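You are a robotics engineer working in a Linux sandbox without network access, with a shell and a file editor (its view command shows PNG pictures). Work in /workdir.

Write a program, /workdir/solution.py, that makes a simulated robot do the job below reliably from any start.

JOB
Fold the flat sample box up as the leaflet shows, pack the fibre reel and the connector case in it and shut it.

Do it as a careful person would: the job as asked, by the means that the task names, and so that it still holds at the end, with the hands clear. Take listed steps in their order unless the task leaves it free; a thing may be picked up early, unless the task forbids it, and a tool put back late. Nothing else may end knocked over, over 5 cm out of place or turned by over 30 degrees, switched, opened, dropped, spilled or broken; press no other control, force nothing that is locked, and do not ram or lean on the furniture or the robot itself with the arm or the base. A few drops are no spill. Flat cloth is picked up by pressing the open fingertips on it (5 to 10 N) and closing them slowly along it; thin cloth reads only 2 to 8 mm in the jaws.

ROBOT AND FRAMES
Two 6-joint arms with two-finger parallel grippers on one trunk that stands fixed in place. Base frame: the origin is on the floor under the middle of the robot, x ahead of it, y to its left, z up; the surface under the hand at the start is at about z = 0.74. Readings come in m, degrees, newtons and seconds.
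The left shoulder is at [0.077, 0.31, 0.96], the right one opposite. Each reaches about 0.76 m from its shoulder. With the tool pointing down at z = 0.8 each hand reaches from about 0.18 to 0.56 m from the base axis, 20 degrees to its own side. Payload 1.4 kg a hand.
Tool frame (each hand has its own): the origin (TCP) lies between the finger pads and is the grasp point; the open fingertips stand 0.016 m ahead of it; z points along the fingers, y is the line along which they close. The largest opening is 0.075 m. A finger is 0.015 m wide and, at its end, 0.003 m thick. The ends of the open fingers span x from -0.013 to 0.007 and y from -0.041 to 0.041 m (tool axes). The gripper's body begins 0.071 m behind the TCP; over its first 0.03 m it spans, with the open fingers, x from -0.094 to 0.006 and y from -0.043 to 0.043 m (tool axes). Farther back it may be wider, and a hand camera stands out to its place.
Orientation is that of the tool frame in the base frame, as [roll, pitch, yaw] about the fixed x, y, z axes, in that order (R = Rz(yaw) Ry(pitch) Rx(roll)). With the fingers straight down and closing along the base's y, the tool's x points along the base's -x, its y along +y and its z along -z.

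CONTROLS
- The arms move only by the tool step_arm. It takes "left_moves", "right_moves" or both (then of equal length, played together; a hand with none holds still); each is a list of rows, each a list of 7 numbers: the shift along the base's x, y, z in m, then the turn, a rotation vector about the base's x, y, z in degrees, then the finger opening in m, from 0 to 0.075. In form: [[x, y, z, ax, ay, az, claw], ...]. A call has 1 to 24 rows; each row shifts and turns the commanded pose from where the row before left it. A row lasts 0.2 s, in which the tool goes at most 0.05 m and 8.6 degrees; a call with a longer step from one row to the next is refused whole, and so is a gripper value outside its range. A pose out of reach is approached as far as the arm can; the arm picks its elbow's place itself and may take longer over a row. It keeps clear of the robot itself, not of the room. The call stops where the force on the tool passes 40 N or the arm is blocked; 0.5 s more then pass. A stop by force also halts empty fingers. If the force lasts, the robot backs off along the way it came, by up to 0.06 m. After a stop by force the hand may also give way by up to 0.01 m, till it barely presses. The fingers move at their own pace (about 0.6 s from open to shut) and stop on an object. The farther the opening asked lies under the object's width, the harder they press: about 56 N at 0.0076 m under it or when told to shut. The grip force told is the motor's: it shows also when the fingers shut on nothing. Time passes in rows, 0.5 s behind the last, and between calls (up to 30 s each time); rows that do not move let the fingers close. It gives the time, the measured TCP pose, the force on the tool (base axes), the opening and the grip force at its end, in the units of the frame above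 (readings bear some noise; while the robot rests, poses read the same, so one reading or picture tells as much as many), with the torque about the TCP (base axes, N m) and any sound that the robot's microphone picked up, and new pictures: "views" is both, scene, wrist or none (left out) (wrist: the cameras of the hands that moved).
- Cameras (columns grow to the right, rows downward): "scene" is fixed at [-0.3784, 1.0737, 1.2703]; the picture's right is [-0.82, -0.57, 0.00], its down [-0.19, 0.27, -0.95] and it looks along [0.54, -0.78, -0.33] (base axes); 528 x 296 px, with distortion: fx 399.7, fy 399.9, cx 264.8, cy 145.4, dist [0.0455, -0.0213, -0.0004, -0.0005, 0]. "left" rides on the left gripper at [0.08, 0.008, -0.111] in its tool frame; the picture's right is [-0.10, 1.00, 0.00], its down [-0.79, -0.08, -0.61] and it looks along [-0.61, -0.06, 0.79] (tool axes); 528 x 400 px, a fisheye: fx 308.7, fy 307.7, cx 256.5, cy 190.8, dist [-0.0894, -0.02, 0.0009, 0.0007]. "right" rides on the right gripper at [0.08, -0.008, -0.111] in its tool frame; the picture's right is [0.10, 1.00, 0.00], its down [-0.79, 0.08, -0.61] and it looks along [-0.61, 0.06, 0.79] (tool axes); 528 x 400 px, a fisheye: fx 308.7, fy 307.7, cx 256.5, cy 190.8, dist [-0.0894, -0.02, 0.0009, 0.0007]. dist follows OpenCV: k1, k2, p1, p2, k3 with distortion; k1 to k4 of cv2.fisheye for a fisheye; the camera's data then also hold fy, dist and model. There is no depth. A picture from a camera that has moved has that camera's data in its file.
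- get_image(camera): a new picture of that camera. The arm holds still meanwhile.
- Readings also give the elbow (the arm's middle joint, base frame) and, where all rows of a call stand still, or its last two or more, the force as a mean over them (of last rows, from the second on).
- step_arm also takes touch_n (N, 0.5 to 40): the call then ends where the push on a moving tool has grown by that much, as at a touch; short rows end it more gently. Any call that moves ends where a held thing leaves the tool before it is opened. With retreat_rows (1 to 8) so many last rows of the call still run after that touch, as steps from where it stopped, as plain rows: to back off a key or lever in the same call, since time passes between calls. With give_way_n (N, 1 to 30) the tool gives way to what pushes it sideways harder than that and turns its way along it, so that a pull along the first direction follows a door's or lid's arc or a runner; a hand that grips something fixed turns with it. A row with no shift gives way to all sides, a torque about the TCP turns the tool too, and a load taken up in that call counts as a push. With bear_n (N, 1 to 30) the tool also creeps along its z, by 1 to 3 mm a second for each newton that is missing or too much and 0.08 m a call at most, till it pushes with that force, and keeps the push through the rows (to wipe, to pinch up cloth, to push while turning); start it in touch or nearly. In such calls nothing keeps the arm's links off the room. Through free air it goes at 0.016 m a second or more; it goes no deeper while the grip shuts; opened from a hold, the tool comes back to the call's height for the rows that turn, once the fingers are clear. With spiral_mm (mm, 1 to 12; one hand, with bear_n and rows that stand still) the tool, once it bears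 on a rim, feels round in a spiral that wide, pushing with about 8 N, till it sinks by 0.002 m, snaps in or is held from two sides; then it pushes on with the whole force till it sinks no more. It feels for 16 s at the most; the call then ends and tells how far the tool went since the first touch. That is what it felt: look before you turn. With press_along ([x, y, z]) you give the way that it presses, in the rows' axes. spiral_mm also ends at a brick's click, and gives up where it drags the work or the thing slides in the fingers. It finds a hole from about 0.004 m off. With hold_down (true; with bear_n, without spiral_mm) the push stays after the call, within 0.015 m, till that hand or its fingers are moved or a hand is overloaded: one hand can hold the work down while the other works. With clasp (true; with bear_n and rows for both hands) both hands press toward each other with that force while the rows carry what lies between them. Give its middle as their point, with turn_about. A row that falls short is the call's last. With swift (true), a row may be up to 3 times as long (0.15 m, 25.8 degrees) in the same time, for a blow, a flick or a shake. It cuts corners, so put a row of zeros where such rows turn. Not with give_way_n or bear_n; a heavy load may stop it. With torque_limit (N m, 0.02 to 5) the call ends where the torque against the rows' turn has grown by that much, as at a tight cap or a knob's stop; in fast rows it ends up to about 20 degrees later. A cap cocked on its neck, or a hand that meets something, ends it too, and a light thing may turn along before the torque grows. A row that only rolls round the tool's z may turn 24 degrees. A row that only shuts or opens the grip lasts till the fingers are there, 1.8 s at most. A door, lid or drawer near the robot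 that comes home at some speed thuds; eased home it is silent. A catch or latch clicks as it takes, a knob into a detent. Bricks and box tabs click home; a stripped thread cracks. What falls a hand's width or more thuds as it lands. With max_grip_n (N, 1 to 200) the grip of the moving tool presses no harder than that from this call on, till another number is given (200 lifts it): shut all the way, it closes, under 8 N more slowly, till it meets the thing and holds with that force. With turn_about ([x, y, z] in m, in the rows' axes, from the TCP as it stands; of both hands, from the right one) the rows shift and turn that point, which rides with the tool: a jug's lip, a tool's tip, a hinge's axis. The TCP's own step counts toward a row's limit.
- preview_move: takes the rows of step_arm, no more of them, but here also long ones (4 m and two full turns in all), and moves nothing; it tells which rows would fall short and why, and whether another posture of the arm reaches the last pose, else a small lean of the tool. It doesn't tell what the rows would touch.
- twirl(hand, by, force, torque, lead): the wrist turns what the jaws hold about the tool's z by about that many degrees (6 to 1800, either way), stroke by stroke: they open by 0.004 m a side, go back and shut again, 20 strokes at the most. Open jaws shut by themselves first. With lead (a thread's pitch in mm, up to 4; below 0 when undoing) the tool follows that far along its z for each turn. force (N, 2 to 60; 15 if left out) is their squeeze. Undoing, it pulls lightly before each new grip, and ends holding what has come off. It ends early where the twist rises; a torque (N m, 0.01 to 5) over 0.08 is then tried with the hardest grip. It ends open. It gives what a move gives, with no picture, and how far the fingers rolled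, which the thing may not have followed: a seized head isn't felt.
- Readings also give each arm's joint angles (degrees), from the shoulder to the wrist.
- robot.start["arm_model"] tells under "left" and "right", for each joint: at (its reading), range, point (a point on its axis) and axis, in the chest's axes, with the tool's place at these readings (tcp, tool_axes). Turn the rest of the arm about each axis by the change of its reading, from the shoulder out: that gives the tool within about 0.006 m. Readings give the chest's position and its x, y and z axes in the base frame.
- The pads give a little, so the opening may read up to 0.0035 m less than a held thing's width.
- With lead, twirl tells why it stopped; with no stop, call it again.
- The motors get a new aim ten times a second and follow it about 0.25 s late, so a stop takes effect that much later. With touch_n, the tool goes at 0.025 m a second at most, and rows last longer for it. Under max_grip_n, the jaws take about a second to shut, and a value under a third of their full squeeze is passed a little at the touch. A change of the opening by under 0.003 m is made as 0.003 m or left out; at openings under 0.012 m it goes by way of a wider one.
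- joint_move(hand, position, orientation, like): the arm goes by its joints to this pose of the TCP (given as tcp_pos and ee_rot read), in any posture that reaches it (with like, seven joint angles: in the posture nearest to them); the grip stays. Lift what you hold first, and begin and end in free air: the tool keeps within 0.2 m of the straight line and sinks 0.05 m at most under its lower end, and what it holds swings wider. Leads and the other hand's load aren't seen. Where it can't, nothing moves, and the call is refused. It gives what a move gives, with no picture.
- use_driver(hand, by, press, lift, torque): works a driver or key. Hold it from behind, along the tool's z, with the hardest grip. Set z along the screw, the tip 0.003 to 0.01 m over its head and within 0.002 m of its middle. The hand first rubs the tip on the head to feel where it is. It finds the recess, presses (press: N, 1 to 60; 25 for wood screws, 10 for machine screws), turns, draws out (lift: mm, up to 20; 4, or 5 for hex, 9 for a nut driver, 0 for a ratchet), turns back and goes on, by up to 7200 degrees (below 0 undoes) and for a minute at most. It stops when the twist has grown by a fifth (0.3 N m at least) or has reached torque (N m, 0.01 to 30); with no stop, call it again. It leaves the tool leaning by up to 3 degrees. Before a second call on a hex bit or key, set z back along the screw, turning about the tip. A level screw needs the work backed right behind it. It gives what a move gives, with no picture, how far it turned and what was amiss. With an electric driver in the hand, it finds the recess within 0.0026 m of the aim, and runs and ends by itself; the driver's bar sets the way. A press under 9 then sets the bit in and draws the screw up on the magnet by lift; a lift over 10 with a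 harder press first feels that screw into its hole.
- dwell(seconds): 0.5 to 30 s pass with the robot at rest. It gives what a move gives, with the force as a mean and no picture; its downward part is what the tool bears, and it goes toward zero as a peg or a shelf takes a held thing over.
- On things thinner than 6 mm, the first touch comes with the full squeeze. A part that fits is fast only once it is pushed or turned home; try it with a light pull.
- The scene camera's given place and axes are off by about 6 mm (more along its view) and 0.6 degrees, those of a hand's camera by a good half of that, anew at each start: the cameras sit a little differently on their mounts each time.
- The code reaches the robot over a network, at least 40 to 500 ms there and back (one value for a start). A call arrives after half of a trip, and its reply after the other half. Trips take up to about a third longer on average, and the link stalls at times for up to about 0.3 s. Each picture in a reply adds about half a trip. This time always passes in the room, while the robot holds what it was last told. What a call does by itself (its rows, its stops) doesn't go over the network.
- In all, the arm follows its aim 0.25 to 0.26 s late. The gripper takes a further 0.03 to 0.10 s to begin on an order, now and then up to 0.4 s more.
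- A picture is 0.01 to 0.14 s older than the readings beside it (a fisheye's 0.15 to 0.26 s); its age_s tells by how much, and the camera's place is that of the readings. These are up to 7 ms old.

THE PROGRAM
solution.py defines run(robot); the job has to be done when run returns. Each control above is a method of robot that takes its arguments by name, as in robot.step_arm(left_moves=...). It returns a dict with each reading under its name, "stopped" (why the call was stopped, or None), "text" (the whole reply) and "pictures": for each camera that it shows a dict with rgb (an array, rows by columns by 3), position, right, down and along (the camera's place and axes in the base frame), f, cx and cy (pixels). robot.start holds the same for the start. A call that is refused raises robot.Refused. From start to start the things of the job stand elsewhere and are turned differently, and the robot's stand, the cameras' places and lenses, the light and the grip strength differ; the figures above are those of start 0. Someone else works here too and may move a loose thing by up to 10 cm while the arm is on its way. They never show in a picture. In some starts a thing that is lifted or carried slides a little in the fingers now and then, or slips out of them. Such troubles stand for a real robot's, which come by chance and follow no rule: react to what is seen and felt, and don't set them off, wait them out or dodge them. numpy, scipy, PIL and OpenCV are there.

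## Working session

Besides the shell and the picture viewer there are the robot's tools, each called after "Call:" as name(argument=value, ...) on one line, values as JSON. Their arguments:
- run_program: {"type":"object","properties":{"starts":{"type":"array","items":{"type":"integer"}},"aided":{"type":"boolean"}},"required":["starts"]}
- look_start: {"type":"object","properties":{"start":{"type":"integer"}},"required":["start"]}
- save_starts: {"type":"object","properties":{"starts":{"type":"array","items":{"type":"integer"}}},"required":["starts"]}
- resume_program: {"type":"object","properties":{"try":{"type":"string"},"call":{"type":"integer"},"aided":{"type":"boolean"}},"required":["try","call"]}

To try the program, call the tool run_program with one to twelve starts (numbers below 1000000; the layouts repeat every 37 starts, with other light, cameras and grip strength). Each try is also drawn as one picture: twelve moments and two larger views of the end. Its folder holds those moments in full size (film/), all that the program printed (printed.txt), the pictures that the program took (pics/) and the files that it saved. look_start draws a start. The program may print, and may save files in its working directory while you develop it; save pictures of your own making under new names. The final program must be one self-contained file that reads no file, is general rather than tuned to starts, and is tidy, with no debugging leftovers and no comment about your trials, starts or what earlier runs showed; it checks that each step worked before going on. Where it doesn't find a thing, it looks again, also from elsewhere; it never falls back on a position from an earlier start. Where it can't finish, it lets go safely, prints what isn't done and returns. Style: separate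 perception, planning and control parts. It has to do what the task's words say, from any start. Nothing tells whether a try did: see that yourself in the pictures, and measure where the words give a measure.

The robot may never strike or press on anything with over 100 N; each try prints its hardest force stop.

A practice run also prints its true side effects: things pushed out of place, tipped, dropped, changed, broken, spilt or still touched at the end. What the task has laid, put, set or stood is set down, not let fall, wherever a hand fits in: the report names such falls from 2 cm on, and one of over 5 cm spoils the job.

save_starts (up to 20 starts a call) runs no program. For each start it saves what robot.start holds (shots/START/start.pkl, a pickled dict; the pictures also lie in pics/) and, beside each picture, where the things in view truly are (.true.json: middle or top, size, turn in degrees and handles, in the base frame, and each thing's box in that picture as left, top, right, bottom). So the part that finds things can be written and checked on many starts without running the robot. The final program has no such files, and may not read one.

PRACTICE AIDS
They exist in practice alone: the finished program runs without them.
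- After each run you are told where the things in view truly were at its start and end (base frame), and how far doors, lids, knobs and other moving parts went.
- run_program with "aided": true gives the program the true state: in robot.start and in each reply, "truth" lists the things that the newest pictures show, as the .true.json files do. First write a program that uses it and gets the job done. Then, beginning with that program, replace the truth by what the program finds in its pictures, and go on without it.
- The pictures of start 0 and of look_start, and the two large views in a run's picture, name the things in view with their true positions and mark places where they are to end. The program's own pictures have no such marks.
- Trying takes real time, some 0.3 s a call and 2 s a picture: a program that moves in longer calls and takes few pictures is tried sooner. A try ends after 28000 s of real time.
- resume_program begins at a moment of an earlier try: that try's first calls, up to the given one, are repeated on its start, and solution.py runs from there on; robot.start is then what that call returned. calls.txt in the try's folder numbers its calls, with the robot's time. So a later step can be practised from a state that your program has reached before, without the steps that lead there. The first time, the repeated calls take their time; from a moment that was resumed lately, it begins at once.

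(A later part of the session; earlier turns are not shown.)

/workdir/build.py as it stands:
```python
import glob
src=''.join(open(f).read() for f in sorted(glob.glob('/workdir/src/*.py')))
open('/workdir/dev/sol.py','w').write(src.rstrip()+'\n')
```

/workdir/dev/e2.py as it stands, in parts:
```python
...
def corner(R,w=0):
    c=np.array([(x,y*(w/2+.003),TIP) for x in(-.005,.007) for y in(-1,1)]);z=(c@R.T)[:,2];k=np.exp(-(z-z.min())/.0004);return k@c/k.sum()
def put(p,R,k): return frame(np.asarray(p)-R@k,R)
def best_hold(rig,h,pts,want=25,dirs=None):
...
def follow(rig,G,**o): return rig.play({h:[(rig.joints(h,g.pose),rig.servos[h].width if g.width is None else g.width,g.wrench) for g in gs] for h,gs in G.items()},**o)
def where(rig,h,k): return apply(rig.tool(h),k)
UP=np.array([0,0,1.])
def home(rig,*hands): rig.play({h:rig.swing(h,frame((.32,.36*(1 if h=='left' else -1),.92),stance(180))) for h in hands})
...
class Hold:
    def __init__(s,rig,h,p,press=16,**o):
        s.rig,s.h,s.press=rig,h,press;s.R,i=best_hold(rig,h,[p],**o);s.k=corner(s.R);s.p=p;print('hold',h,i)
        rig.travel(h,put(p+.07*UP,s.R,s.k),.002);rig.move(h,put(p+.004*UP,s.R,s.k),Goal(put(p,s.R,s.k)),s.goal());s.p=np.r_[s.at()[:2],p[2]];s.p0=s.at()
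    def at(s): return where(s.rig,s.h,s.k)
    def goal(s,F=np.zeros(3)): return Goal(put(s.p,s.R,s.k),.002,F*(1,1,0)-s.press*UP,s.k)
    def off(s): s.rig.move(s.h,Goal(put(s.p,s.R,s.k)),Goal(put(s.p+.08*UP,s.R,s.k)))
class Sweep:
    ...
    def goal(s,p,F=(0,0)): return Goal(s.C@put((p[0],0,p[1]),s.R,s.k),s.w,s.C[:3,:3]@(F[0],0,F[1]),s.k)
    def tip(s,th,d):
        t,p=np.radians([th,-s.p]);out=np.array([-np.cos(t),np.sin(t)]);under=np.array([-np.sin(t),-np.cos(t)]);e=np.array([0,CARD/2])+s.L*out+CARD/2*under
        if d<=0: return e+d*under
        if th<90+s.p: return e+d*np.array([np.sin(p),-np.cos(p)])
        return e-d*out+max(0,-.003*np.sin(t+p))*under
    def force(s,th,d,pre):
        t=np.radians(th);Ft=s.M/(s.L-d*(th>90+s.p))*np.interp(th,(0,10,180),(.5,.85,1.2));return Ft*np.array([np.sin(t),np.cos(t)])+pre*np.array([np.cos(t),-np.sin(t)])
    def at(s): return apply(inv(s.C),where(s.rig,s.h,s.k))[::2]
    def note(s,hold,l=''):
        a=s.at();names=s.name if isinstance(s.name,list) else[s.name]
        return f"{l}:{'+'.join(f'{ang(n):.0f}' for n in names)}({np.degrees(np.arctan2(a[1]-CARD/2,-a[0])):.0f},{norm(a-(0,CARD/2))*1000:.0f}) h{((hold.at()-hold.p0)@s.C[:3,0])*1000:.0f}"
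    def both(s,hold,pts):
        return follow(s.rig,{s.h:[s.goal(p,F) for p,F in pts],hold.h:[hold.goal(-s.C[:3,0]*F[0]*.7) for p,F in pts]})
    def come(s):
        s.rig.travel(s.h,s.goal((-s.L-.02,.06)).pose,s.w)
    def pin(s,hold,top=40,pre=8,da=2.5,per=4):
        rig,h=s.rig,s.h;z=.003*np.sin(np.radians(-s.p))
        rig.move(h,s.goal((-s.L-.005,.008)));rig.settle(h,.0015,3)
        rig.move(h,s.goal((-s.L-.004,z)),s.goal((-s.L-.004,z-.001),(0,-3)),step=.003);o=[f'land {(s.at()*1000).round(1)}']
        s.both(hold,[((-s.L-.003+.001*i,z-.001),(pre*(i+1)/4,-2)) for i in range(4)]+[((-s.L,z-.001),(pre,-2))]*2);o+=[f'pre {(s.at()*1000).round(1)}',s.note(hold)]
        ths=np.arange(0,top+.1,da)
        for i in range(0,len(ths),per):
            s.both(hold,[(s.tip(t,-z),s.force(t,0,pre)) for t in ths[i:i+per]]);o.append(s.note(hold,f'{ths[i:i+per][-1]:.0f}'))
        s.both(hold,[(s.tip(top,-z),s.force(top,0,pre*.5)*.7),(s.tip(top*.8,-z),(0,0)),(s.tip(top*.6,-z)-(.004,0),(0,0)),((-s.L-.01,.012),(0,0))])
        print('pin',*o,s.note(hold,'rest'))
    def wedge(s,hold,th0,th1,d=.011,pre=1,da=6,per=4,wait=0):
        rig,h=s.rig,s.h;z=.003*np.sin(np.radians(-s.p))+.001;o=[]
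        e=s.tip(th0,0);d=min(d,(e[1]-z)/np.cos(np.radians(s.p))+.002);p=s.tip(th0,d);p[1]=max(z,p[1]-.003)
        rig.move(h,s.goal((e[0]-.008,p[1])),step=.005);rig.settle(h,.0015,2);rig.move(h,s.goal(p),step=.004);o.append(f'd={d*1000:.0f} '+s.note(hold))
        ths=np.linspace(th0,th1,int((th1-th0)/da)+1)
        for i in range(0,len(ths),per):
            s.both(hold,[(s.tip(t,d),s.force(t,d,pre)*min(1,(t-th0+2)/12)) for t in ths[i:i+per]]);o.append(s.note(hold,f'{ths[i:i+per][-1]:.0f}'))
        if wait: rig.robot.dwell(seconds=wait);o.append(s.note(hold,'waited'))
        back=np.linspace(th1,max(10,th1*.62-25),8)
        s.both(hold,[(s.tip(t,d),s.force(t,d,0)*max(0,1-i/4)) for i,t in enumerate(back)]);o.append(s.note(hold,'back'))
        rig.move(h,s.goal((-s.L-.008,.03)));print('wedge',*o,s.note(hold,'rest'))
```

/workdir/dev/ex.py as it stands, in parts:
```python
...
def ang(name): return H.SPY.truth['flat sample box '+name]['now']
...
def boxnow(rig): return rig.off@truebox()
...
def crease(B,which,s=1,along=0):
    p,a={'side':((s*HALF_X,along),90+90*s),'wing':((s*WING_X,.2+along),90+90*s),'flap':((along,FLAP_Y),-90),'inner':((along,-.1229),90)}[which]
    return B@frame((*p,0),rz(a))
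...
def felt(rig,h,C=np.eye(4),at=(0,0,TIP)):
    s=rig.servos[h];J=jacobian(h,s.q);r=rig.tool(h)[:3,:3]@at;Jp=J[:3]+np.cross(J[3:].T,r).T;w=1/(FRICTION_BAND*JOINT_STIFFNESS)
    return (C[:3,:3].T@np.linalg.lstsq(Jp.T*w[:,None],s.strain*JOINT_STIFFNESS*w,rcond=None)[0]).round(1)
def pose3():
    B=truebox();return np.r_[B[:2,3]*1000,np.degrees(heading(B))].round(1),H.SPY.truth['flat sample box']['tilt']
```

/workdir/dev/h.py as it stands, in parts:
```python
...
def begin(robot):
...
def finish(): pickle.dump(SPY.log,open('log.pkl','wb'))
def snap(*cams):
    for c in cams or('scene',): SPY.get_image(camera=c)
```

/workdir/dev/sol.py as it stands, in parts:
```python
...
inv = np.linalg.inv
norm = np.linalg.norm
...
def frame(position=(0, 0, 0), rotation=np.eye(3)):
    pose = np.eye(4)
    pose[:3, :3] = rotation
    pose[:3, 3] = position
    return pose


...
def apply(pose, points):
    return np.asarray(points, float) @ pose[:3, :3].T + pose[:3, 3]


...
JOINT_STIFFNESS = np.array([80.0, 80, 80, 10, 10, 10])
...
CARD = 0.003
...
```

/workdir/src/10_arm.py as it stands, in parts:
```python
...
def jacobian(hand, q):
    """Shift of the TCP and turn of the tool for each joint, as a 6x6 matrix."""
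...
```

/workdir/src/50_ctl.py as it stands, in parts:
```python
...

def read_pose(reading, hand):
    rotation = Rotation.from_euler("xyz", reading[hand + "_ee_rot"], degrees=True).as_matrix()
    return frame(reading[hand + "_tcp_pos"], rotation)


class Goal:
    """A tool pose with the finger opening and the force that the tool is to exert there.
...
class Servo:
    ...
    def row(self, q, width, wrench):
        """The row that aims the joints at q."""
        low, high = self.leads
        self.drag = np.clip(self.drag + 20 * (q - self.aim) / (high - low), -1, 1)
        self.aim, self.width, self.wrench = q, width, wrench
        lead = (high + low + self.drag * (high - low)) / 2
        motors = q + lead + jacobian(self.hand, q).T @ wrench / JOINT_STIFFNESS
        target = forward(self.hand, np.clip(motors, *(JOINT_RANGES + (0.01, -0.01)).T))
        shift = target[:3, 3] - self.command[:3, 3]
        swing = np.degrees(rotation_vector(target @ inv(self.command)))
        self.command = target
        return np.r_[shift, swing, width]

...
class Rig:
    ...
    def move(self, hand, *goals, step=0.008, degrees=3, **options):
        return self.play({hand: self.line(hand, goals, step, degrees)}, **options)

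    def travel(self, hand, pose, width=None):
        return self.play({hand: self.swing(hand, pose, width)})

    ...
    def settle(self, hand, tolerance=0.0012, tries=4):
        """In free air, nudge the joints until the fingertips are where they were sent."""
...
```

```bash
cd /workdir; python3 - <<'E'
import re
s=open('src/50_ctl.py').read()
s=s.replace("""        motors = q + lead + jacobian(self.hand, q).T @ wrench / JOINT_STIFFNESS
""","""        motion = jacobian(self.hand, q)
        strain = motion.T @ wrench / JOINT_STIFFNESS
        motors = q + lead + strain * min(1, MOST_STRAIN / (norm(motion[:3] @ strain) + 1e-9))
""")
s=s.replace('''def read_pose(''','''MOST_STRAIN = 0.09      # a command much farther from the tool than this counts as a blocked arm


def read_pose(''')
open('src/50_ctl.py','w').write(s)
s=open('dev/e2.py').read()
a=s.index('    def pin(');b=s.index('    def wedge(')
s=s[:a]+'''    def pin(s,hold,top=40,pre=8,da=2.5,per=4,down=5):
        rig,h=s.rig,s.h;z=.003*np.sin(np.radians(-s.p))
        rig.move(h,s.goal((-s.L-.005,.008)));rig.settle(h,.0015,3)
        rig.move(h,s.goal((-s.L-.004,z)),s.goal((-s.L-.004,z-.001),(0,-down-2)),step=.003);o=[f'land {(s.at()*1000).round(1)}'];dz=np.array([0,s.at()[1]-z])
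        s.both(hold,[(dz+(-s.L-.003+.001*i,z),(pre*(i+1)/4,-down*(1-i/6))) for i in range(4)]+[(dz+(-s.L,z),(pre,-down/2))]*2);o+=[f'pre {(s.at()*1000).round(1)}',s.note(hold)]
        ths=np.arange(0,top+.1,da)
        for i in range(0,len(ths),per):
            s.both(hold,[(dz+s.tip(t,-z),s.force(t,0,pre)) for t in ths[i:i+per]]);o.append(s.note(hold,f'{ths[i:i+per][-1]:.0f}'))
        s.both(hold,[(s.tip(top,-z),s.force(top,0,pre*.5)*.7),(s.tip(top*.8,-z),(0,0)),(s.tip(top*.6,-z)-(.004,0),(0,0)),((-s.L-.01,.012),(0,0))])
        print('pin',*o,s.note(hold,'rest'))
'''+s[b:]
s=s.replace("return Goal(put(s.p,s.R,s.k),.002,F*(1,1,0)-s.press*UP,s.k)","return Goal(put(s.p,s.R,s.k),.002,F*(1,1,0)-s.press*UP+s.R[:,2]*(1,1,0)*s.press*.3*max(0,1-norm(F)/4),s.k)")
s=s.replace("press=16,**o","press=14,**o")
s+='''
def dragtest(rig,h,spot,d,press,mu=.3):
    B=boxnow(rig);p=apply(B,(*spot,CARD));d=np.array([*d,0]);R,i=best_hold(rig,h,[p,p+d],want=10);k=corner(R);G=lambda p,F=(0,0,0):Goal(put(p,R,k),0.002,F,k)
    rig.travel(h,G(p+.04*UP).pose,.002);rig.move(h,G(p),G(p,-press*UP));a=where(rig,h,k);p=np.r_[a[:2],p[2]];l=apply(inv(boxnow(rig)),a);o=[]
    for j in range(4):
        follow(rig,{h:[G(p+d*(j+t/3)/4,press*(mu*d/norm(d)-UP)) for t in(1,2,3,3)]});b=where(rig,h,k)
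        o.append(f"lag{((p+d*(j+1)/4-b)*1000).round(0)} slip{((apply(inv(boxnow(rig)),b)-l)*1000).round(0)[:2]}")
    rig.move(h,G(b),G(b+.04*UP));print('drag',h,i,press,*o,pose3())
'''
open('dev/e2.py','w').write(s)
E
python3 build.py; cat > solution.py <<'E'
import sys; sys.path.insert(0,'/workdir/dev')
from e2 import *
def run(robot):
    spy,rig,label=begin(robot)
    try:
        home(rig,'right')
        dragtest(rig,'left',(0,0.04),(0,.04),8);dragtest(rig,'left',(0,0.04),(0,-.06),14);dragtest(rig,'left',(0,0.04),(-.03,0),8);dragtest(rig,'left',(0,0.04),(.03,0),14)
        home(rig,'left');ck(rig,'dragged')
        B=boxnow(rig);H_=Hold(rig,'right',apply(B,(0,.14,CARD)),want=35)
        S=Sweep(rig,'left',crease(boxnow(rig),'flap'),.035,'lid flap',p=-12);S.come()
        for i in range(3):
            S.C=crease(boxnow(rig),'flap');S.pin(H_)
            if ang('lid flap')>10: break
        S=Sweep(rig,'left',crease(boxnow(rig),'flap'),.035,'lid flap',p=-35);S.come()
        for th in(90,120,150,178):
            if ang('lid flap')<6: break
            S.C=crease(boxnow(rig),'flap');S.wedge(H_,ang('lid flap'),th);print(pose3())
        snap('scene','left','right');ck(rig,'flap')
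    finally: finish()
E
```

```text
(no output)
```

Call:
resume_program(try="030_start1", call=53, aided=true)

```text
start 1: the program ran to its end; ended at 231 s after 72 calls; force stops 0; side effects: sample box lid is still touched; picture: runs/031_start1/film.png
truly, at the start (base frame, m): flat sample box middle [0.434, 0.067, 0.741], turned -3.0 degrees; fibre reel middle [0.481, -0.137, 0.753], turned -35.0 degrees; flat sample box inside top [0.435, 0.068, 0.743], turned -3.0 degrees; connector case middle [0.465, -0.249, 0.752], turned 51.0 degrees; flat sample box left side middle [0.326, 0.072, 0.741], turned to 0.0 degrees (shut 90.0, open 0.0); flat sample box left back ear middle [0.332, 0.17, 0.741], turned to 0.0 degrees (shut 90.0, open 0.0); flat sample box back wall middle [0.44, 0.165, 0.741], turned to -0.0 degrees (shut 90.0, open 0.0); flat sample box left front ear middle [0.321, -0.028, 0.741], turned to -0.0 degrees (shut 90.0, open 0.0); flat sample box left lid wing middle [0.347, 0.266, 0.741], turned to 0.0 degrees (shut 90.0, open 0.0); flat sample box front wall middle [0.429, -0.032, 0.741], turned to -0.0 degrees (shut 90.0, open 0.0); flat sample box lid middle [0.445, 0.258, 0.741], turned to 0.0 degrees (shut 90.0, open 0.0); flat sample box wall top middle [0.428, -0.056, 0.741], turned to -0.0 degrees (shut 90.0, open 0.0); flat sample box inner wall middle [0.427, -0.081, 0.741], turned to 0.0 degrees (shut 90.0, open 0.0); flat sample box right side middle [0.542, 0.061, 0.741], turned to 0.0 degrees (shut 90.0, open 0.0); flat sample box right back ear middle [0.547, 0.158, 0.741], turned to 0.0 degrees (shut 90.0, open 0.0); flat sample box lid flap middle [0.449, 0.346, 0.741], turned to 0.0 degrees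 (shut 90.0, open 0.0)
truly, at the end (base frame, m): flat sample box middle [0.39, 0.014, 0.742], turned -2.0 degrees; fibre reel middle [0.481, -0.184, 0.753], turned -33.0 degrees; flat sample box inside top [0.39, 0.015, 0.743], turned -2.0 degrees; connector case middle [0.464, -0.255, 0.752], turned 52.0 degrees; flat sample box back wall middle [0.393, 0.112, 0.741], turned to -0.0 degrees (shut 90.0, open 0.0); flat sample box lid middle [0.396, 0.205, 0.741], turned to 0.0 degrees (shut 90.0, open 0.0); flat sample box lid flap middle [0.398, 0.293, 0.742], turned to 0.2 degrees (shut 90.0, open 0.0); flat sample box left back ear middle [0.285, 0.114, 0.742], turned to 0.0 degrees (shut 90.0, open 0.0); flat sample box left lid wing middle [0.297, 0.21, 0.742], turned to 0.1 degrees (shut 90.0, open 0.0); flat sample box right back ear middle [0.501, 0.108, 0.742], turned to 0.2 degrees (shut 90.0, open 0.0); flat sample box right lid wing middle [0.494, 0.205, 0.742], turned to 1.0 degrees (shut 90.0, open 0.0); flat sample box left side middle [0.282, 0.017, 0.742], turned to 0.0 degrees (shut 90.0, open 0.0); flat sample box right side middle [0.499, 0.011, 0.742], turned to 0.0 degrees (shut 90.0, open 0.0); flat sample box front wall middle [0.388, -0.085, 0.742], turned to -0.0 degrees (shut 90.0, open 0.0); flat sample box left front ear middle [0.28, -0.084, 0.742], turned to 0.0 degrees (shut 90.0, open 0.0); flat sample box wall top middle [0.387, -0.11, 0.741], turned to 0.0 degrees (shut 90.0, open 0.0)
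truly, parts that move: flat sample box left side turns from 90 (shut) to 0 (open) degrees: 0 at the start, 0 to 0 on the way, 0 at the end; flat sample box left back ear turns from 90 (shut) to 0 (open) degrees: 0 at the start, 0 to 0 on the way, 0 at the end; flat sample box back wall turns from 90 (shut) to 0 (open) degrees: -0 at the start, -0.1 to -0 on the way, -0 at the end; flat sample box left front ear turns from 90 (shut) to 0 (open) degrees: -0 at the start, -0 to -0 on the way, 0 at the end; flat sample box left lid wing turns from 90 (shut) to 0 (open) degrees: 0 at the start, 0 to 0.1 on the way, 0.1 at the end; flat sample box front wall turns from 90 (shut) to 0 (open) degrees: -0 at the start, -0 to 0.1 on the way, -0 at the end; flat sample box lid turns from 90 (shut) to 0 (open) degrees: 0 at the start, 0 to 3 on the way, 0 at the end; flat sample box wall top turns from 90 (shut) to 0 (open) degrees: -0 at the start, -0 to -0 on the way, 0 at the end
resumed 030_start1/ck_dragged.pkl
drag left (115, 15, 0, 62) 8 lag[ 0.  4. -0.] slip[1. 2.] lag[ 1.  5. -0.] slip[0. 2.] lag[ 1.  5. -0.] slip[0. 3.] lag[ 2.  6. -0.] slip[0. 3.] (array([417. ,  44. ,   0.1]), 0)
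drag left (115, 15, 0, 60) 14 lag[ -0. -14.   1.] slip[ 0. -1.] lag[  0. -22.   1.] slip[ 1. -2.] lag[  2. -24.   1.] slip[ 0. -2.] lag[  3. -26.   1.] slip[-0. -3.] (array([414. ,  13. ,  -0.1]), 0)
drag left (115, 15, 0, 63) 8 lag[-5. -1. -0.] slip[-0.  1.] lag[-4. -2. -1.] slip[-1.  1.] lag[-5. -2. -1.] slip[-2.  0.] lag[-6. -3. -0.] slip[-2.  1.] (array([390. ,  16. ,  -0.9]), 0)
drag left (115, 15, 0, 62) 14 lag[ 7. -2.  2.] slip[1. 2.] lag[13. -2.  2.] slip[2. 2.] lag[20. -2.  2.] slip[2. 2.] lag[26. -3.  2.] slip[2. 3.] (array([392. ,  16. ,  -0.9]), 0)
CK dragged call 83
hold right (115, 35, 270, 44)
sweep lid flap -90 52
pin land [-38.5   2.4] pre [-33.7   3.8] :-0(4,34) h-1 8:2(8,33) h-1 18:6(15,34) h-1 28:8(22,34) h-0 38:9(28,34) h0 40:9(28,35) h1 rest:0(14,47) h2
pin land [-38.6   2.4] pre [-32.9   4. ] :0(4,33) h1 8:4(10,33) h1 18:6(17,33) h1 28:7(23,34) h1 38:9(28,35) h1 40:9(30,35) h1 rest:0(13,47) h2
pin land [-39.    2.5] pre [-33.2   3.9] :0(4,33) h1 8:3(9,33) h2 18:7(16,34) h1 28:9(25,35) h1 38:10(28,35) h1 40:10(29,35) h1 rest:0(13,46) h3
sweep lid flap -90 44
CK flap call 125
```

```bash
cd /workdir; cat > solution.py <<'E'
import sys; sys.path.insert(0,'/workdir/dev')
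from e2 import *
def run(robot):
    spy,rig,label=begin(robot)
    try:
        B=boxnow(rig);H_=Hold(rig,'right',apply(B,(0,.21,CARD)),want=35)
        S=Sweep(rig,'left',crease(boxnow(rig),'flap'),.035,['lid flap','lid'],p=-12);S.come()
        for i in range(3):
            S.C=crease(boxnow(rig),'flap');S.pin(H_,top=50)
            if ang('lid flap')>10: break
        S=Sweep(rig,'left',crease(boxnow(rig),'flap'),.035,'lid flap',p=-35);S.come()
        for th in(90,120,150,178):
            if ang('lid flap')<6: break
            S.C=crease(boxnow(rig),'flap');S.wedge(H_,ang('lid flap'),th);print(pose3())
        snap('scene','left','right');ck(rig,'flap')
    finally: finish()
E
```

```text
(no output)
```

Call:
resume_program(try="031_start1", call=83, aided=true)

```text
start 1: the program ran to its end; ended at 235 s after 44 calls; force stops 0; side effects: sample box lid is still touched; picture: runs/032_start1/film.png
truly, at the start (base frame, m): flat sample box middle [0.434, 0.067, 0.741], turned -3.0 degrees; fibre reel middle [0.481, -0.137, 0.753], turned -35.0 degrees; flat sample box inside top [0.435, 0.068, 0.743], turned -3.0 degrees; connector case middle [0.465, -0.249, 0.752], turned 51.0 degrees; flat sample box left side middle [0.326, 0.072, 0.741], turned to 0.0 degrees (shut 90.0, open 0.0); flat sample box left back ear middle [0.332, 0.17, 0.741], turned to 0.0 degrees (shut 90.0, open 0.0); flat sample box back wall middle [0.44, 0.165, 0.741], turned to -0.0 degrees (shut 90.0, open 0.0); flat sample box left front ear middle [0.321, -0.028, 0.741], turned to -0.0 degrees (shut 90.0, open 0.0); flat sample box left lid wing middle [0.347, 0.266, 0.741], turned to 0.0 degrees (shut 90.0, open 0.0); flat sample box front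 wall middle [0.429, -0.032, 0.741], turned to -0.0 degrees (shut 90.0, open 0.0); flat sample box lid middle [0.445, 0.258, 0.741], turned to 0.0 degrees (shut 90.0, open 0.0); flat sample box wall top middle [0.428, -0.056, 0.741], turned to -0.0 degrees (shut 90.0, open 0.0); flat sample box inner wall middle [0.427, -0.081, 0.741], turned to 0.0 degrees (shut 90.0, open 0.0); flat sample box right side middle [0.542, 0.061, 0.741], turned to 0.0 degrees (shut 90.0, open 0.0); flat sample box right back ear middle [0.547, 0.158, 0.741], turned to 0.0 degrees (shut 90.0, open 0.0); flat sample box lid flap middle [0.449, 0.346, 0.741], turned to 0.0 degrees (shut 90.0, open 0.0)
truly, at the end (base frame, m): flat sample box middle [0.391, 0.015, 0.742], turned -1.0 degrees; fibre reel middle [0.481, -0.184, 0.753], turned -33.0 degrees; connector case middle [0.464, -0.255, 0.752], turned 52.0 degrees; flat sample box lid middle [0.395, 0.206, 0.741], turned to 0.0 degrees (shut 90.0, open 0.0); flat sample box lid flap middle [0.397, 0.295, 0.741], turned to 0.0 degrees (shut 90.0, open 0.0); flat sample box left lid wing middle [0.297, 0.211, 0.742], turned to 0.1 degrees (shut 90.0, open 0.0); flat sample box back wall middle [0.393, 0.113, 0.742], turned to -0.0 degrees (shut 90.0, open 0.0); flat sample box right lid wing middle [0.493, 0.207, 0.742], turned to 0.0 degrees (shut 90.0, open 0.0); flat sample box left back ear middle [0.285, 0.115, 0.742], turned to 0.0 degrees (shut 90.0, open 0.0); flat sample box right back ear middle [0.501, 0.111, 0.742], turned to 0.0 degrees (shut 90.0, open 0.0); flat sample box left side middle [0.283, 0.017, 0.742], turned to 0.0 degrees (shut 90.0, open 0.0); flat sample box right side middle [0.499, 0.013, 0.742], turned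 to 0.0 degrees (shut 90.0, open 0.0); flat sample box front wall middle [0.389, -0.083, 0.742], turned to 0.0 degrees (shut 90.0, open 0.0); flat sample box left front ear middle [0.281, -0.083, 0.742], turned to 0.0 degrees (shut 90.0, open 0.0); flat sample box right front ear middle [0.497, -0.087, 0.742], turned to 0.0 degrees (shut 90.0, open 0.0); flat sample box wall top middle [0.389, -0.108, 0.742], turned to 0.0 degrees (shut 90.0, open 0.0)
truly, parts that move: flat sample box left side turns from 90 (shut) to 0 (open) degrees: 0 at the start, 0 to 0 on the way, 0 at the end; flat sample box left back ear turns from 90 (shut) to 0 (open) degrees: 0 at the start, 0 to 0 on the way, 0 at the end; flat sample box back wall turns from 90 (shut) to 0 (open) degrees: -0 at the start, -0.1 to -0 on the way, -0 at the end; flat sample box left front ear turns from 90 (shut) to 0 (open) degrees: -0 at the start, -0 to -0 on the way, 0 at the end; flat sample box left lid wing turns from 90 (shut) to 0 (open) degrees: 0 at the start, 0 to 0.1 on the way, 0.1 at the end; flat sample box front wall turns from 90 (shut) to 0 (open) degrees: -0 at the start, -0 to 0.1 on the way, 0 at the end; flat sample box lid turns from 90 (shut) to 0 (open) degrees: 0 at the start, 0 to 0.1 on the way, 0 at the end; flat sample box wall top turns from 90 (shut) to 0 (open) degrees: -0 at the start, -0 to -0 on the way, 0 at the end
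resumed 031_start1/ck_dragged.pkl
hold right (115, 35, 90, 24)
sweep ['lid flap', 'lid'] -90 52
pin land [-39.3   2.6] pre [-32.8   3.9] :0+0(4,33) h-1 8:1+0(7,33) h-0 18:9+0(16,33) h-0 28:0+0(118,25) h-0 38:0+0(120,28) h-0 48:0+0(121,32) h-0 50:0+0(123,33) h-0 rest:0+0(19,44) h1
pin land [-39.4   2.5] pre [-33.5   4.1] :0+0(4,34) h-0 8:3+0(8,33) h-0 18:12+0(18,34) h0 28:14+0(21,33) h0 38:0+0(116,26) h0 48:0+0(116,30) h0 50:0+0(116,30) h1 rest:0+0(16,45) h2
pin land [-39.3   2.6] pre [-33.5   4. ] :-0+0(4,34) h1 8:3+0(9,34) h1 18:1+0(24,32) h1 28:0+0(114,27) h1 38:0+0(115,30) h1 48:0+0(116,34) h1 50:0+0(119,36) h1 rest:0+0(18,44) h2
sweep lid flap -90 44
CK flap call 127
```

```bash
cd /workdir; cat >> dev/e2.py <<'E'
def pintest(s,hold,top=22,pre=8,down=6,da=2,Ft=4.):
    rig,h=s.rig,s.h;z=.003*np.sin(np.radians(max(0,-s.p)));s.C=crease(boxnow(rig),'flap');C0=s.C
    rig.move(h,s.goal((-s.L-.005,.008)));rig.settle(h,.0015,3)
    rig.move(h,s.goal((-s.L-.004,z)),s.goal((-s.L-.004,z-.001),(0,-down)),step=.003);o=[f'land {(s.at()*1000).round(1)}'];dz=np.array([0,s.at()[1]-z])
    def rel():
        a=apply(inv(crease(boxnow(rig),'flap')),where(rig,h,s.k))[::2]-dz-(0,CARD/2);t=np.radians(ang('lid flap'))
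        return f"{ang('lid flap'):.1f}({(a@(-np.cos(t),np.sin(t)))*1000:.1f},{(a@(np.sin(t),np.cos(t)))*1000+1.5:.1f})"
    s.both(hold,[(dz+(-s.L-.003+.001*i,z-.001),(pre*(i+1)/4,-down)) for i in range(4)]+[(dz+(-s.L,z-.001),(pre,-down))]*2);o+=['pre',rel()]
    s.both(hold,[(dz+(-s.L,z),(pre,-down/2))]*2);o+=[rel()];s.both(hold,[(dz+(-s.L,z),(pre,0))]*2);o+=[rel(),'|']
    for t in np.arange(da,60,da):
        u=np.radians(ang('lid flap'));F=Ft*min(1,t/10)*np.array([np.sin(u),np.cos(u)])+pre*np.array([np.cos(u),-np.sin(u)])
        s.both(hold,[(dz+s.tip(t,-z),F)]*2)
        if s.at()[0]>-s.L*.6: o.append('SLIP');break
        o.append(rel())
        if ang('lid flap')>top: break
    print('felt',felt(rig,h,s.C),felt(rig,hold.h,s.C),end=' ')
    s.both(hold,[(s.at()+(0,.002),(0,0))]*2+[((-s.L-.004,.02),(0,0)),((-s.L-.01,.02),(0,0))])
    print(f'pin p={s.p} pre={pre} down={down}',*o,'rest',ang('lid flap'))
E
cat > solution.py <<'E'
import sys; sys.path.insert(0,'/workdir/dev')
from e2 import *
def run(robot):
    spy,rig,label=begin(robot)
    try:
        B=boxnow(rig);H_=Hold(rig,'right',apply(B,(0,.20,CARD)),want=35)
        for p,pre,down,top in((0,4,4,14),(0,6,5,14),(5,8,6,14),(0,8,6,15),(-12,8,6,16),(0,11,7,40)):
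            S=Sweep(rig,'left',crease(boxnow(rig),'flap'),.035,['lid flap','lid'],p=p,cam=-90,w=.002);S.k=np.array([.001,-.004,TIP]);S.come()
            pintest(S,H_,top,pre,down)
        snap('scene','left','right');ck(rig,'flap')
    finally: finish()
E
```

```text
(no output)
```

```bash
cd /workdir; cat > solution.py <<'E'
import sys; sys.path.insert(0,'/workdir/dev')
from e2 import *
def run(robot):
    spy,rig,label=begin(robot)
    try:
        B=boxnow(rig);H_=Hold(rig,'right',apply(B,(0,.20,CARD)),want=35)
        for p,pre,down,top in((1,4,4,12),(1,6,5,12),(-12,8,7,12),(1,8,6,13),(1,11,7,40)):
            S=Sweep(rig,'left',crease(boxnow(rig),'flap'),.035,['lid flap','lid'],p=p,cam=-90,w=.002 if p>0 else .024)
            if p>0: S.k=np.array([.001,-.004,TIP])
            S.come();pintest(S,H_,top,pre,down)
        snap('scene','left','right');ck(rig,'flap')
    finally: finish()
E
```

```text
(no output)
```

Call:
resume_program(try="031_start1", call=83, aided=true)

```text
start 1: the program ran to its end; ended at 306 s after 108 calls; force stops 0; side effects: sample box lid is still touched; picture: runs/033_start1/film.png
truly, at the start (base frame, m): flat sample box middle [0.434, 0.067, 0.741], turned -3.0 degrees; fibre reel middle [0.481, -0.137, 0.753], turned -35.0 degrees; flat sample box inside top [0.435, 0.068, 0.743], turned -3.0 degrees; connector case middle [0.465, -0.249, 0.752], turned 51.0 degrees; flat sample box left side middle [0.326, 0.072, 0.741], turned to 0.0 degrees (shut 90.0, open 0.0); flat sample box left back ear middle [0.332, 0.17, 0.741], turned to 0.0 degrees (shut 90.0, open 0.0); flat sample box back wall middle [0.44, 0.165, 0.741], turned to -0.0 degrees (shut 90.0, open 0.0); flat sample box left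 front ear middle [0.321, -0.028, 0.741], turned to -0.0 degrees (shut 90.0, open 0.0); flat sample box left lid wing middle [0.347, 0.266, 0.741], turned to 0.0 degrees (shut 90.0, open 0.0); flat sample box front wall middle [0.429, -0.032, 0.741], turned to -0.0 degrees (shut 90.0, open 0.0); flat sample box lid middle [0.445, 0.258, 0.741], turned to 0.0 degrees (shut 90.0, open 0.0); flat sample box wall top middle [0.428, -0.056, 0.741], turned to -0.0 degrees (shut 90.0, open 0.0); flat sample box inner wall middle [0.427, -0.081, 0.741], turned to 0.0 degrees (shut 90.0, open 0.0); flat sample box right side middle [0.542, 0.061, 0.741], turned to 0.0 degrees (shut 90.0, open 0.0); flat sample box right back ear middle [0.547, 0.158, 0.741], turned to 0.0 degrees (shut 90.0, open 0.0); flat sample box lid flap middle [0.449, 0.346, 0.741], turned to 0.0 degrees (shut 90.0, open 0.0)
truly, at the end (base frame, m): flat sample box middle [0.389, 0.011, 0.742], turned -2.0 degrees; fibre reel middle [0.481, -0.184, 0.753], turned -33.0 degrees; flat sample box lid middle [0.395, 0.202, 0.741], turned to 0.0 degrees (shut 90.0, open 0.0); flat sample box lid flap middle [0.398, 0.29, 0.747], turned to 19.8 degrees (shut 90.0, open 0.0); flat sample box left lid wing middle [0.297, 0.208, 0.742], turned to 0.1 degrees (shut 90.0, open 0.0); flat sample box back wall middle [0.392, 0.109, 0.742], turned to -0.0 degrees (shut 90.0, open 0.0); flat sample box right lid wing middle [0.493, 0.202, 0.742], turned to 0.0 degrees (shut 90.0, open 0.0); flat sample box left back ear middle [0.284, 0.112, 0.742], turned to 0.0 degrees (shut 90.0, open 0.0); flat sample box right back ear middle [0.5, 0.105, 0.742], turned to 0.0 degrees (shut 90.0, open 0.0); flat sample box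 left side middle [0.281, 0.014, 0.742], turned to 0.0 degrees (shut 90.0, open 0.0); flat sample box right side middle [0.498, 0.008, 0.742], turned to 0.0 degrees (shut 90.0, open 0.0); flat sample box front wall middle [0.387, -0.087, 0.742], turned to 0.0 degrees (shut 90.0, open 0.0); flat sample box left front ear middle [0.279, -0.086, 0.742], turned to 0.0 degrees (shut 90.0, open 0.0); flat sample box right front ear middle [0.494, -0.092, 0.742], turned to 0.0 degrees (shut 90.0, open 0.0); flat sample box wall top middle [0.386, -0.112, 0.742], turned to 0.0 degrees (shut 90.0, open 0.0); flat sample box inner wall middle [0.385, -0.137, 0.742], turned to 0.0 degrees (shut 90.0, open 0.0)
truly, parts that move: flat sample box left side turns from 90 (shut) to 0 (open) degrees: 0 at the start, 0 to 0 on the way, 0 at the end; flat sample box left back ear turns from 90 (shut) to 0 (open) degrees: 0 at the start, 0 to 0 on the way, 0 at the end; flat sample box back wall turns from 90 (shut) to 0 (open) degrees: -0 at the start, -0.1 to -0 on the way, -0 at the end; flat sample box left front ear turns from 90 (shut) to 0 (open) degrees: -0 at the start, -0 to -0 on the way, 0 at the end; flat sample box left lid wing turns from 90 (shut) to 0 (open) degrees: 0 at the start, 0 to 0.1 on the way, 0.1 at the end; flat sample box front wall turns from 90 (shut) to 0 (open) degrees: -0 at the start, -0 to -0 on the way, 0 at the end; flat sample box lid turns from 90 (shut) to 0 (open) degrees: 0 at the start, 0 to 0.1 on the way, 0 at the end; flat sample box wall top turns from 90 (shut) to 0 (open) degrees: -0 at the start, -0 to -0 on the way, 0 at the end
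resumed 031_start1/ck_dragged.pkl
hold right (115, 35, 90, 24)
sweep ['lid flap', 'lid'] -90 52
felt [5.5 1.  8.6] [-0.9 -1.5 -6.7] pin p=1 pre=4 down=4 land [-38.6   2. ] pre 0.0(35.8,0.7) 0.0(35.8,0.8) 0.0(35.7,1.0) | 0.1(35.6,1.0) 1.7(35.3,1.3) 5.9(35.3,1.3) 6.8(34.9,1.7) 10.1(34.7,1.7) 10.4(34.7,1.6) 10.6(34.7,2.0) 10.8(34.7,2.0) 11.1(34.6,1.9) 11.6(34.2,2.1) 14.5(34.8,1.7) rest 0.0
sweep ['lid flap', 'lid'] -90 52
felt [7.2 0.7 8.6] [-2.4 -1.3 -8. ] pin p=1 pre=6 down=5 land [-39.    1.7] pre 0.0(34.6,1.0) 0.0(34.6,0.9) 0.0(34.5,1.2) | 0.1(34.4,1.5) 0.3(34.4,1.8) 1.0(34.0,1.9) 4.5(34.1,2.0) 6.9(34.0,2.0) 7.6(33.6,2.2) 9.1(34.5,1.9) 10.8(34.3,2.2) 11.5(34.3,2.3) 12.5(34.1,2.4) rest 0.0
sweep ['lid flap', 'lid'] -90 52
felt [8.3 0.7 5.6] [-3.9 -1.2 -9. ] pin p=-12 pre=8 down=7 land [-37.7   2.7] pre -0.0(33.4,2.0) 0.0(33.2,1.9) 0.0(32.7,2.0) | 0.1(33.0,2.3) 1.3(32.7,2.3) 1.8(32.7,2.8) 3.3(32.6,2.7) 6.1(32.6,3.1) 6.9(33.3,3.3) 8.7(33.4,3.2) 10.0(33.4,3.0) 10.6(33.1,3.1) 12.3(33.1,3.4) rest 0.0
sweep ['lid flap', 'lid'] -90 52
felt [8.8 1.  5.8] [-4.2 -1.  -9.3] pin p=1 pre=8 down=6 land [-39.2   1.7] pre -0.0(34.5,0.8) 0.0(34.6,0.8) 0.1(34.4,1.2) | 0.2(34.4,1.3) 1.7(34.3,1.8) 4.5(34.2,1.8) 6.8(33.8,2.0) 8.6(33.8,2.1) 11.8(33.6,2.1) 12.1(34.3,2.0) 12.2(34.4,2.3) 13.3(34.3,2.2) rest 0.0
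sweep ['lid flap', 'lid'] -90 52
felt [11.3  0.9  0.6] [ -6.3  -0.9 -10.6] pin p=1 pre=11 down=7 land [-37.9   1.6] pre -0.0(33.0,1.2) 0.0(33.0,1.1) 0.0(33.0,1.5) | 0.1(33.0,1.4) 0.3(32.9,1.9) 3.5(33.0,1.9) 8.1(32.7,2.1) 8.8(32.5,2.1) 11.0(32.5,2.2) 11.3(32.4,2.1) 11.7(32.2,2.6) 12.2(33.0,2.5) 12.5(32.9,2.3) 15.2(33.0,2.6) 16.1(32.9,2.7) 18.4(32.7,2.7) 20.2(32.5,2.6) 26.8(32.7,2.7) 28.2(32.7,2.8) 30.1(32.7,2.4) 33.3(32.8,2.9) 36.9(33.2,2.6) 37.4(32.9,2.8) 37.7(32.9,2.7) 38.1(33.0,2.6) 43.9(33.4,2.7) rest 19.8
CK flap call 191
```

```bash
cd /workdir
cat > solution.py <<'E'
import sys; sys.path.insert(0,'/workdir/dev')
from e2 import *
def run(robot):
    spy,rig,label=begin(robot)
    try:
        rig.move('right',Goal(rig.aim('right')),Goal(frame((0,0,.04))@rig.aim('right')))
        B=boxnow(rig);H_=Hold(rig,'right',apply(B,(0,.195,CARD)),want=35)
        S=Sweep(rig,'left',crease(boxnow(rig),'flap'),.035,'lid flap',p=-35,M=.16);S.come()
        for th in(70,90,110,130,150,165,180):
            S.C=crease(boxnow(rig),'flap');S.wedge(H_,ang('lid flap'),th,d=.009,per=3,da=5,wait=20*(th==110));print(pose3())
        snap('scene','left','right');ck(rig,'flap')
    finally: finish()
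E
```

```text
(no output)
```

Call:
resume_program(try="033_start1", call=191, aided=true)

```text
start 1: the program ran to its end; ended at 452 s after 81 calls; force stops 0; side effects: sample box lid is still touched; picture: runs/034_start1/film.png
truly, at the start (base frame, m): flat sample box middle [0.434, 0.067, 0.741], turned -3.0 degrees; fibre reel middle [0.481, -0.137, 0.753], turned -35.0 degrees; flat sample box inside top [0.435, 0.068, 0.743], turned -3.0 degrees; connector case middle [0.465, -0.249, 0.752], turned 51.0 degrees; flat sample box left side middle [0.326, 0.072, 0.741], turned to 0.0 degrees (shut 90.0, open 0.0); flat sample box left back ear middle [0.332, 0.17, 0.741], turned to 0.0 degrees (shut 90.0, open 0.0); flat sample box back wall middle [0.44, 0.165, 0.741], turned to -0.0 degrees (shut 90.0, open 0.0); flat sample box left front ear middle [0.321, -0.028, 0.741], turned to -0.0 degrees (shut 90.0, open 0.0); flat sample box left lid wing middle [0.347, 0.266, 0.741], turned to 0.0 degrees (shut 90.0, open 0.0); flat sample box front wall middle [0.429, -0.032, 0.741], turned to -0.0 degrees (shut 90.0, open 0.0); flat sample box lid middle [0.445, 0.258, 0.741], turned to 0.0 degrees (shut 90.0, open 0.0); flat sample box wall top middle [0.428, -0.056, 0.741], turned to -0.0 degrees (shut 90.0, open 0.0); flat sample box inner wall middle [0.427, -0.081, 0.741], turned to 0.0 degrees (shut 90.0, open 0.0); flat sample box right side middle [0.542, 0.061, 0.741], turned to 0.0 degrees (shut 90.0, open 0.0); flat sample box right back ear middle [0.547, 0.158, 0.741], turned to 0.0 degrees (shut 90.0, open 0.0); flat sample box lid flap middle [0.449, 0.346, 0.741], turned to 0.0 degrees (shut 90.0, open 0.0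)
truly, at the end (base frame, m): flat sample box middle [0.388, 0.008, 0.742], turned -2.0 degrees; fibre reel middle [0.481, -0.184, 0.753], turned -33.0 degrees; flat sample box lid middle [0.394, 0.199, 0.741], turned to 0.0 degrees (shut 90.0, open 0.0); flat sample box lid flap middle [0.397, 0.266, 0.758], turned to 102.1 degrees (shut 90.0, open 0.0); flat sample box back wall middle [0.391, 0.106, 0.742], turned to -0.0 degrees (shut 90.0, open 0.0); flat sample box left lid wing middle [0.296, 0.205, 0.742], turned to 0.1 degrees (shut 90.0, open 0.0); flat sample box right lid wing middle [0.493, 0.198, 0.742], turned to 0.1 degrees (shut 90.0, open 0.0); flat sample box left back ear middle [0.283, 0.109, 0.742], turned to 0.0 degrees (shut 90.0, open 0.0); flat sample box right back ear middle [0.499, 0.102, 0.742], turned to 0.0 degrees (shut 90.0, open 0.0); flat sample box left side middle [0.28, 0.011, 0.742], turned to 0.0 degrees (shut 90.0, open 0.0); flat sample box right side middle [0.496, 0.004, 0.742], turned to 0.0 degrees (shut 90.0, open 0.0); flat sample box front wall middle [0.385, -0.091, 0.742], turned to 0.0 degrees (shut 90.0, open 0.0); flat sample box left front ear middle [0.277, -0.089, 0.742], turned to 0.0 degrees (shut 90.0, open 0.0); flat sample box right front ear middle [0.492, -0.096, 0.742], turned to 0.0 degrees (shut 90.0, open 0.0); flat sample box wall top middle [0.384, -0.115, 0.742], turned to 0.0 degrees (shut 90.0, open 0.0); flat sample box inner wall middle [0.383, -0.14, 0.742], turned to 0.0 degrees (shut 90.0, open 0.0)
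truly, parts that move: flat sample box left side turns from 90 (shut) to 0 (open) degrees: 0 at the start, 0 to 0 on the way, 0 at the end; flat sample box left back ear turns from 90 (shut) to 0 (open) degrees: 0 at the start, 0 to 0 on the way, 0 at the end; flat sample box back wall turns from 90 (shut) to 0 (open) degrees: -0 at the start, -0.1 to -0 on the way, -0 at the end; flat sample box left front ear turns from 90 (shut) to 0 (open) degrees: -0 at the start, -0 to -0 on the way, 0 at the end; flat sample box left lid wing turns from 90 (shut) to 0 (open) degrees: 0 at the start, 0 to 0.1 on the way, 0.1 at the end; flat sample box front wall turns from 90 (shut) to 0 (open) degrees: -0 at the start, -0 to -0 on the way, 0 at the end; flat sample box lid turns from 90 (shut) to 0 (open) degrees: 0 at the start, 0 to 0.1 on the way, 0 at the end; flat sample box wall top turns from 90 (shut) to 0 (open) degrees: -0 at the start, -0 to -0 on the way, 0 at the end
resumed 033_start1/ck_flap.pkl
hold right (115, 35, 90, 24)
sweep lid flap -90 44
wedge d=9 :20(6,36) h0 30:30(23,25) h0 45:42(40,24) h-0 60:54(60,24) h-0 70:58(64,24) h0 back:28(8,28) h0 rest:28(29,50) h0
(array([389. ,  10. ,  -1.7]), 0)
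wedge d=9 :28(8,31) h0 38:45(43,21) h1 54:53(56,22) h0 69:59(66,21) h1 85:67(77,21) h2 90:79(85,21) h2 back:39(11,26) h2 rest:39(30,49) h3
(array([388.,   8.,  -2.]), 0)
wedge d=9 :39(26,24) h3 49:61(61,24) h2 64:76(76,24) h2 80:87(85,24) h2 95:103(99,24) h2 110:124(117,27) h2 waited:128(117,27) h2 back:76(37,25) h3 rest:66(32,50) h3
(array([388. ,   8. ,  -1.9]), 0)
wedge d=9 :66(62,21) h3 77:104(98,26) h3 93:124(117,32) h3 109:135(128,32) h3 125:144(136,32) h3 130:147(139,32) h3 back:83(53,25) h3 rest:76(33,51) h3
(array([388. ,   8. ,  -1.9]), 0)
wedge d=9 :113(64,24) h3 86:121(115,34) h3 102:132(125,35) h3 118:144(136,35) h3 134:151(143,35) h3 150:168(158,34) h3 back:92(71,26) h3 rest:92(38,50) h3
(array([388. ,   8. ,  -1.9]), 0)
wedge d=9 :92(87,24) h3 102:128(120,30) h3 118:143(135,33) h3 134:153(145,33) h3 149:170(160,32) h3 165:172(163,31) h4 back:99(69,26) h3 rest:99(33,51) h3
(array([388. ,   8. ,  -1.9]), 0)
wedge d=9 :99(93,23) h3 109:130(122,29) h3 124:144(136,31) h3 139:160(150,31) h3 155:172(161,30) h3 170:172(163,29) h3 180:172(164,29) h3 back:102(84,26) h3 rest:102(33,51) h3
(array([388. ,   8. ,  -1.9]), 0)
CK flap call 272
```

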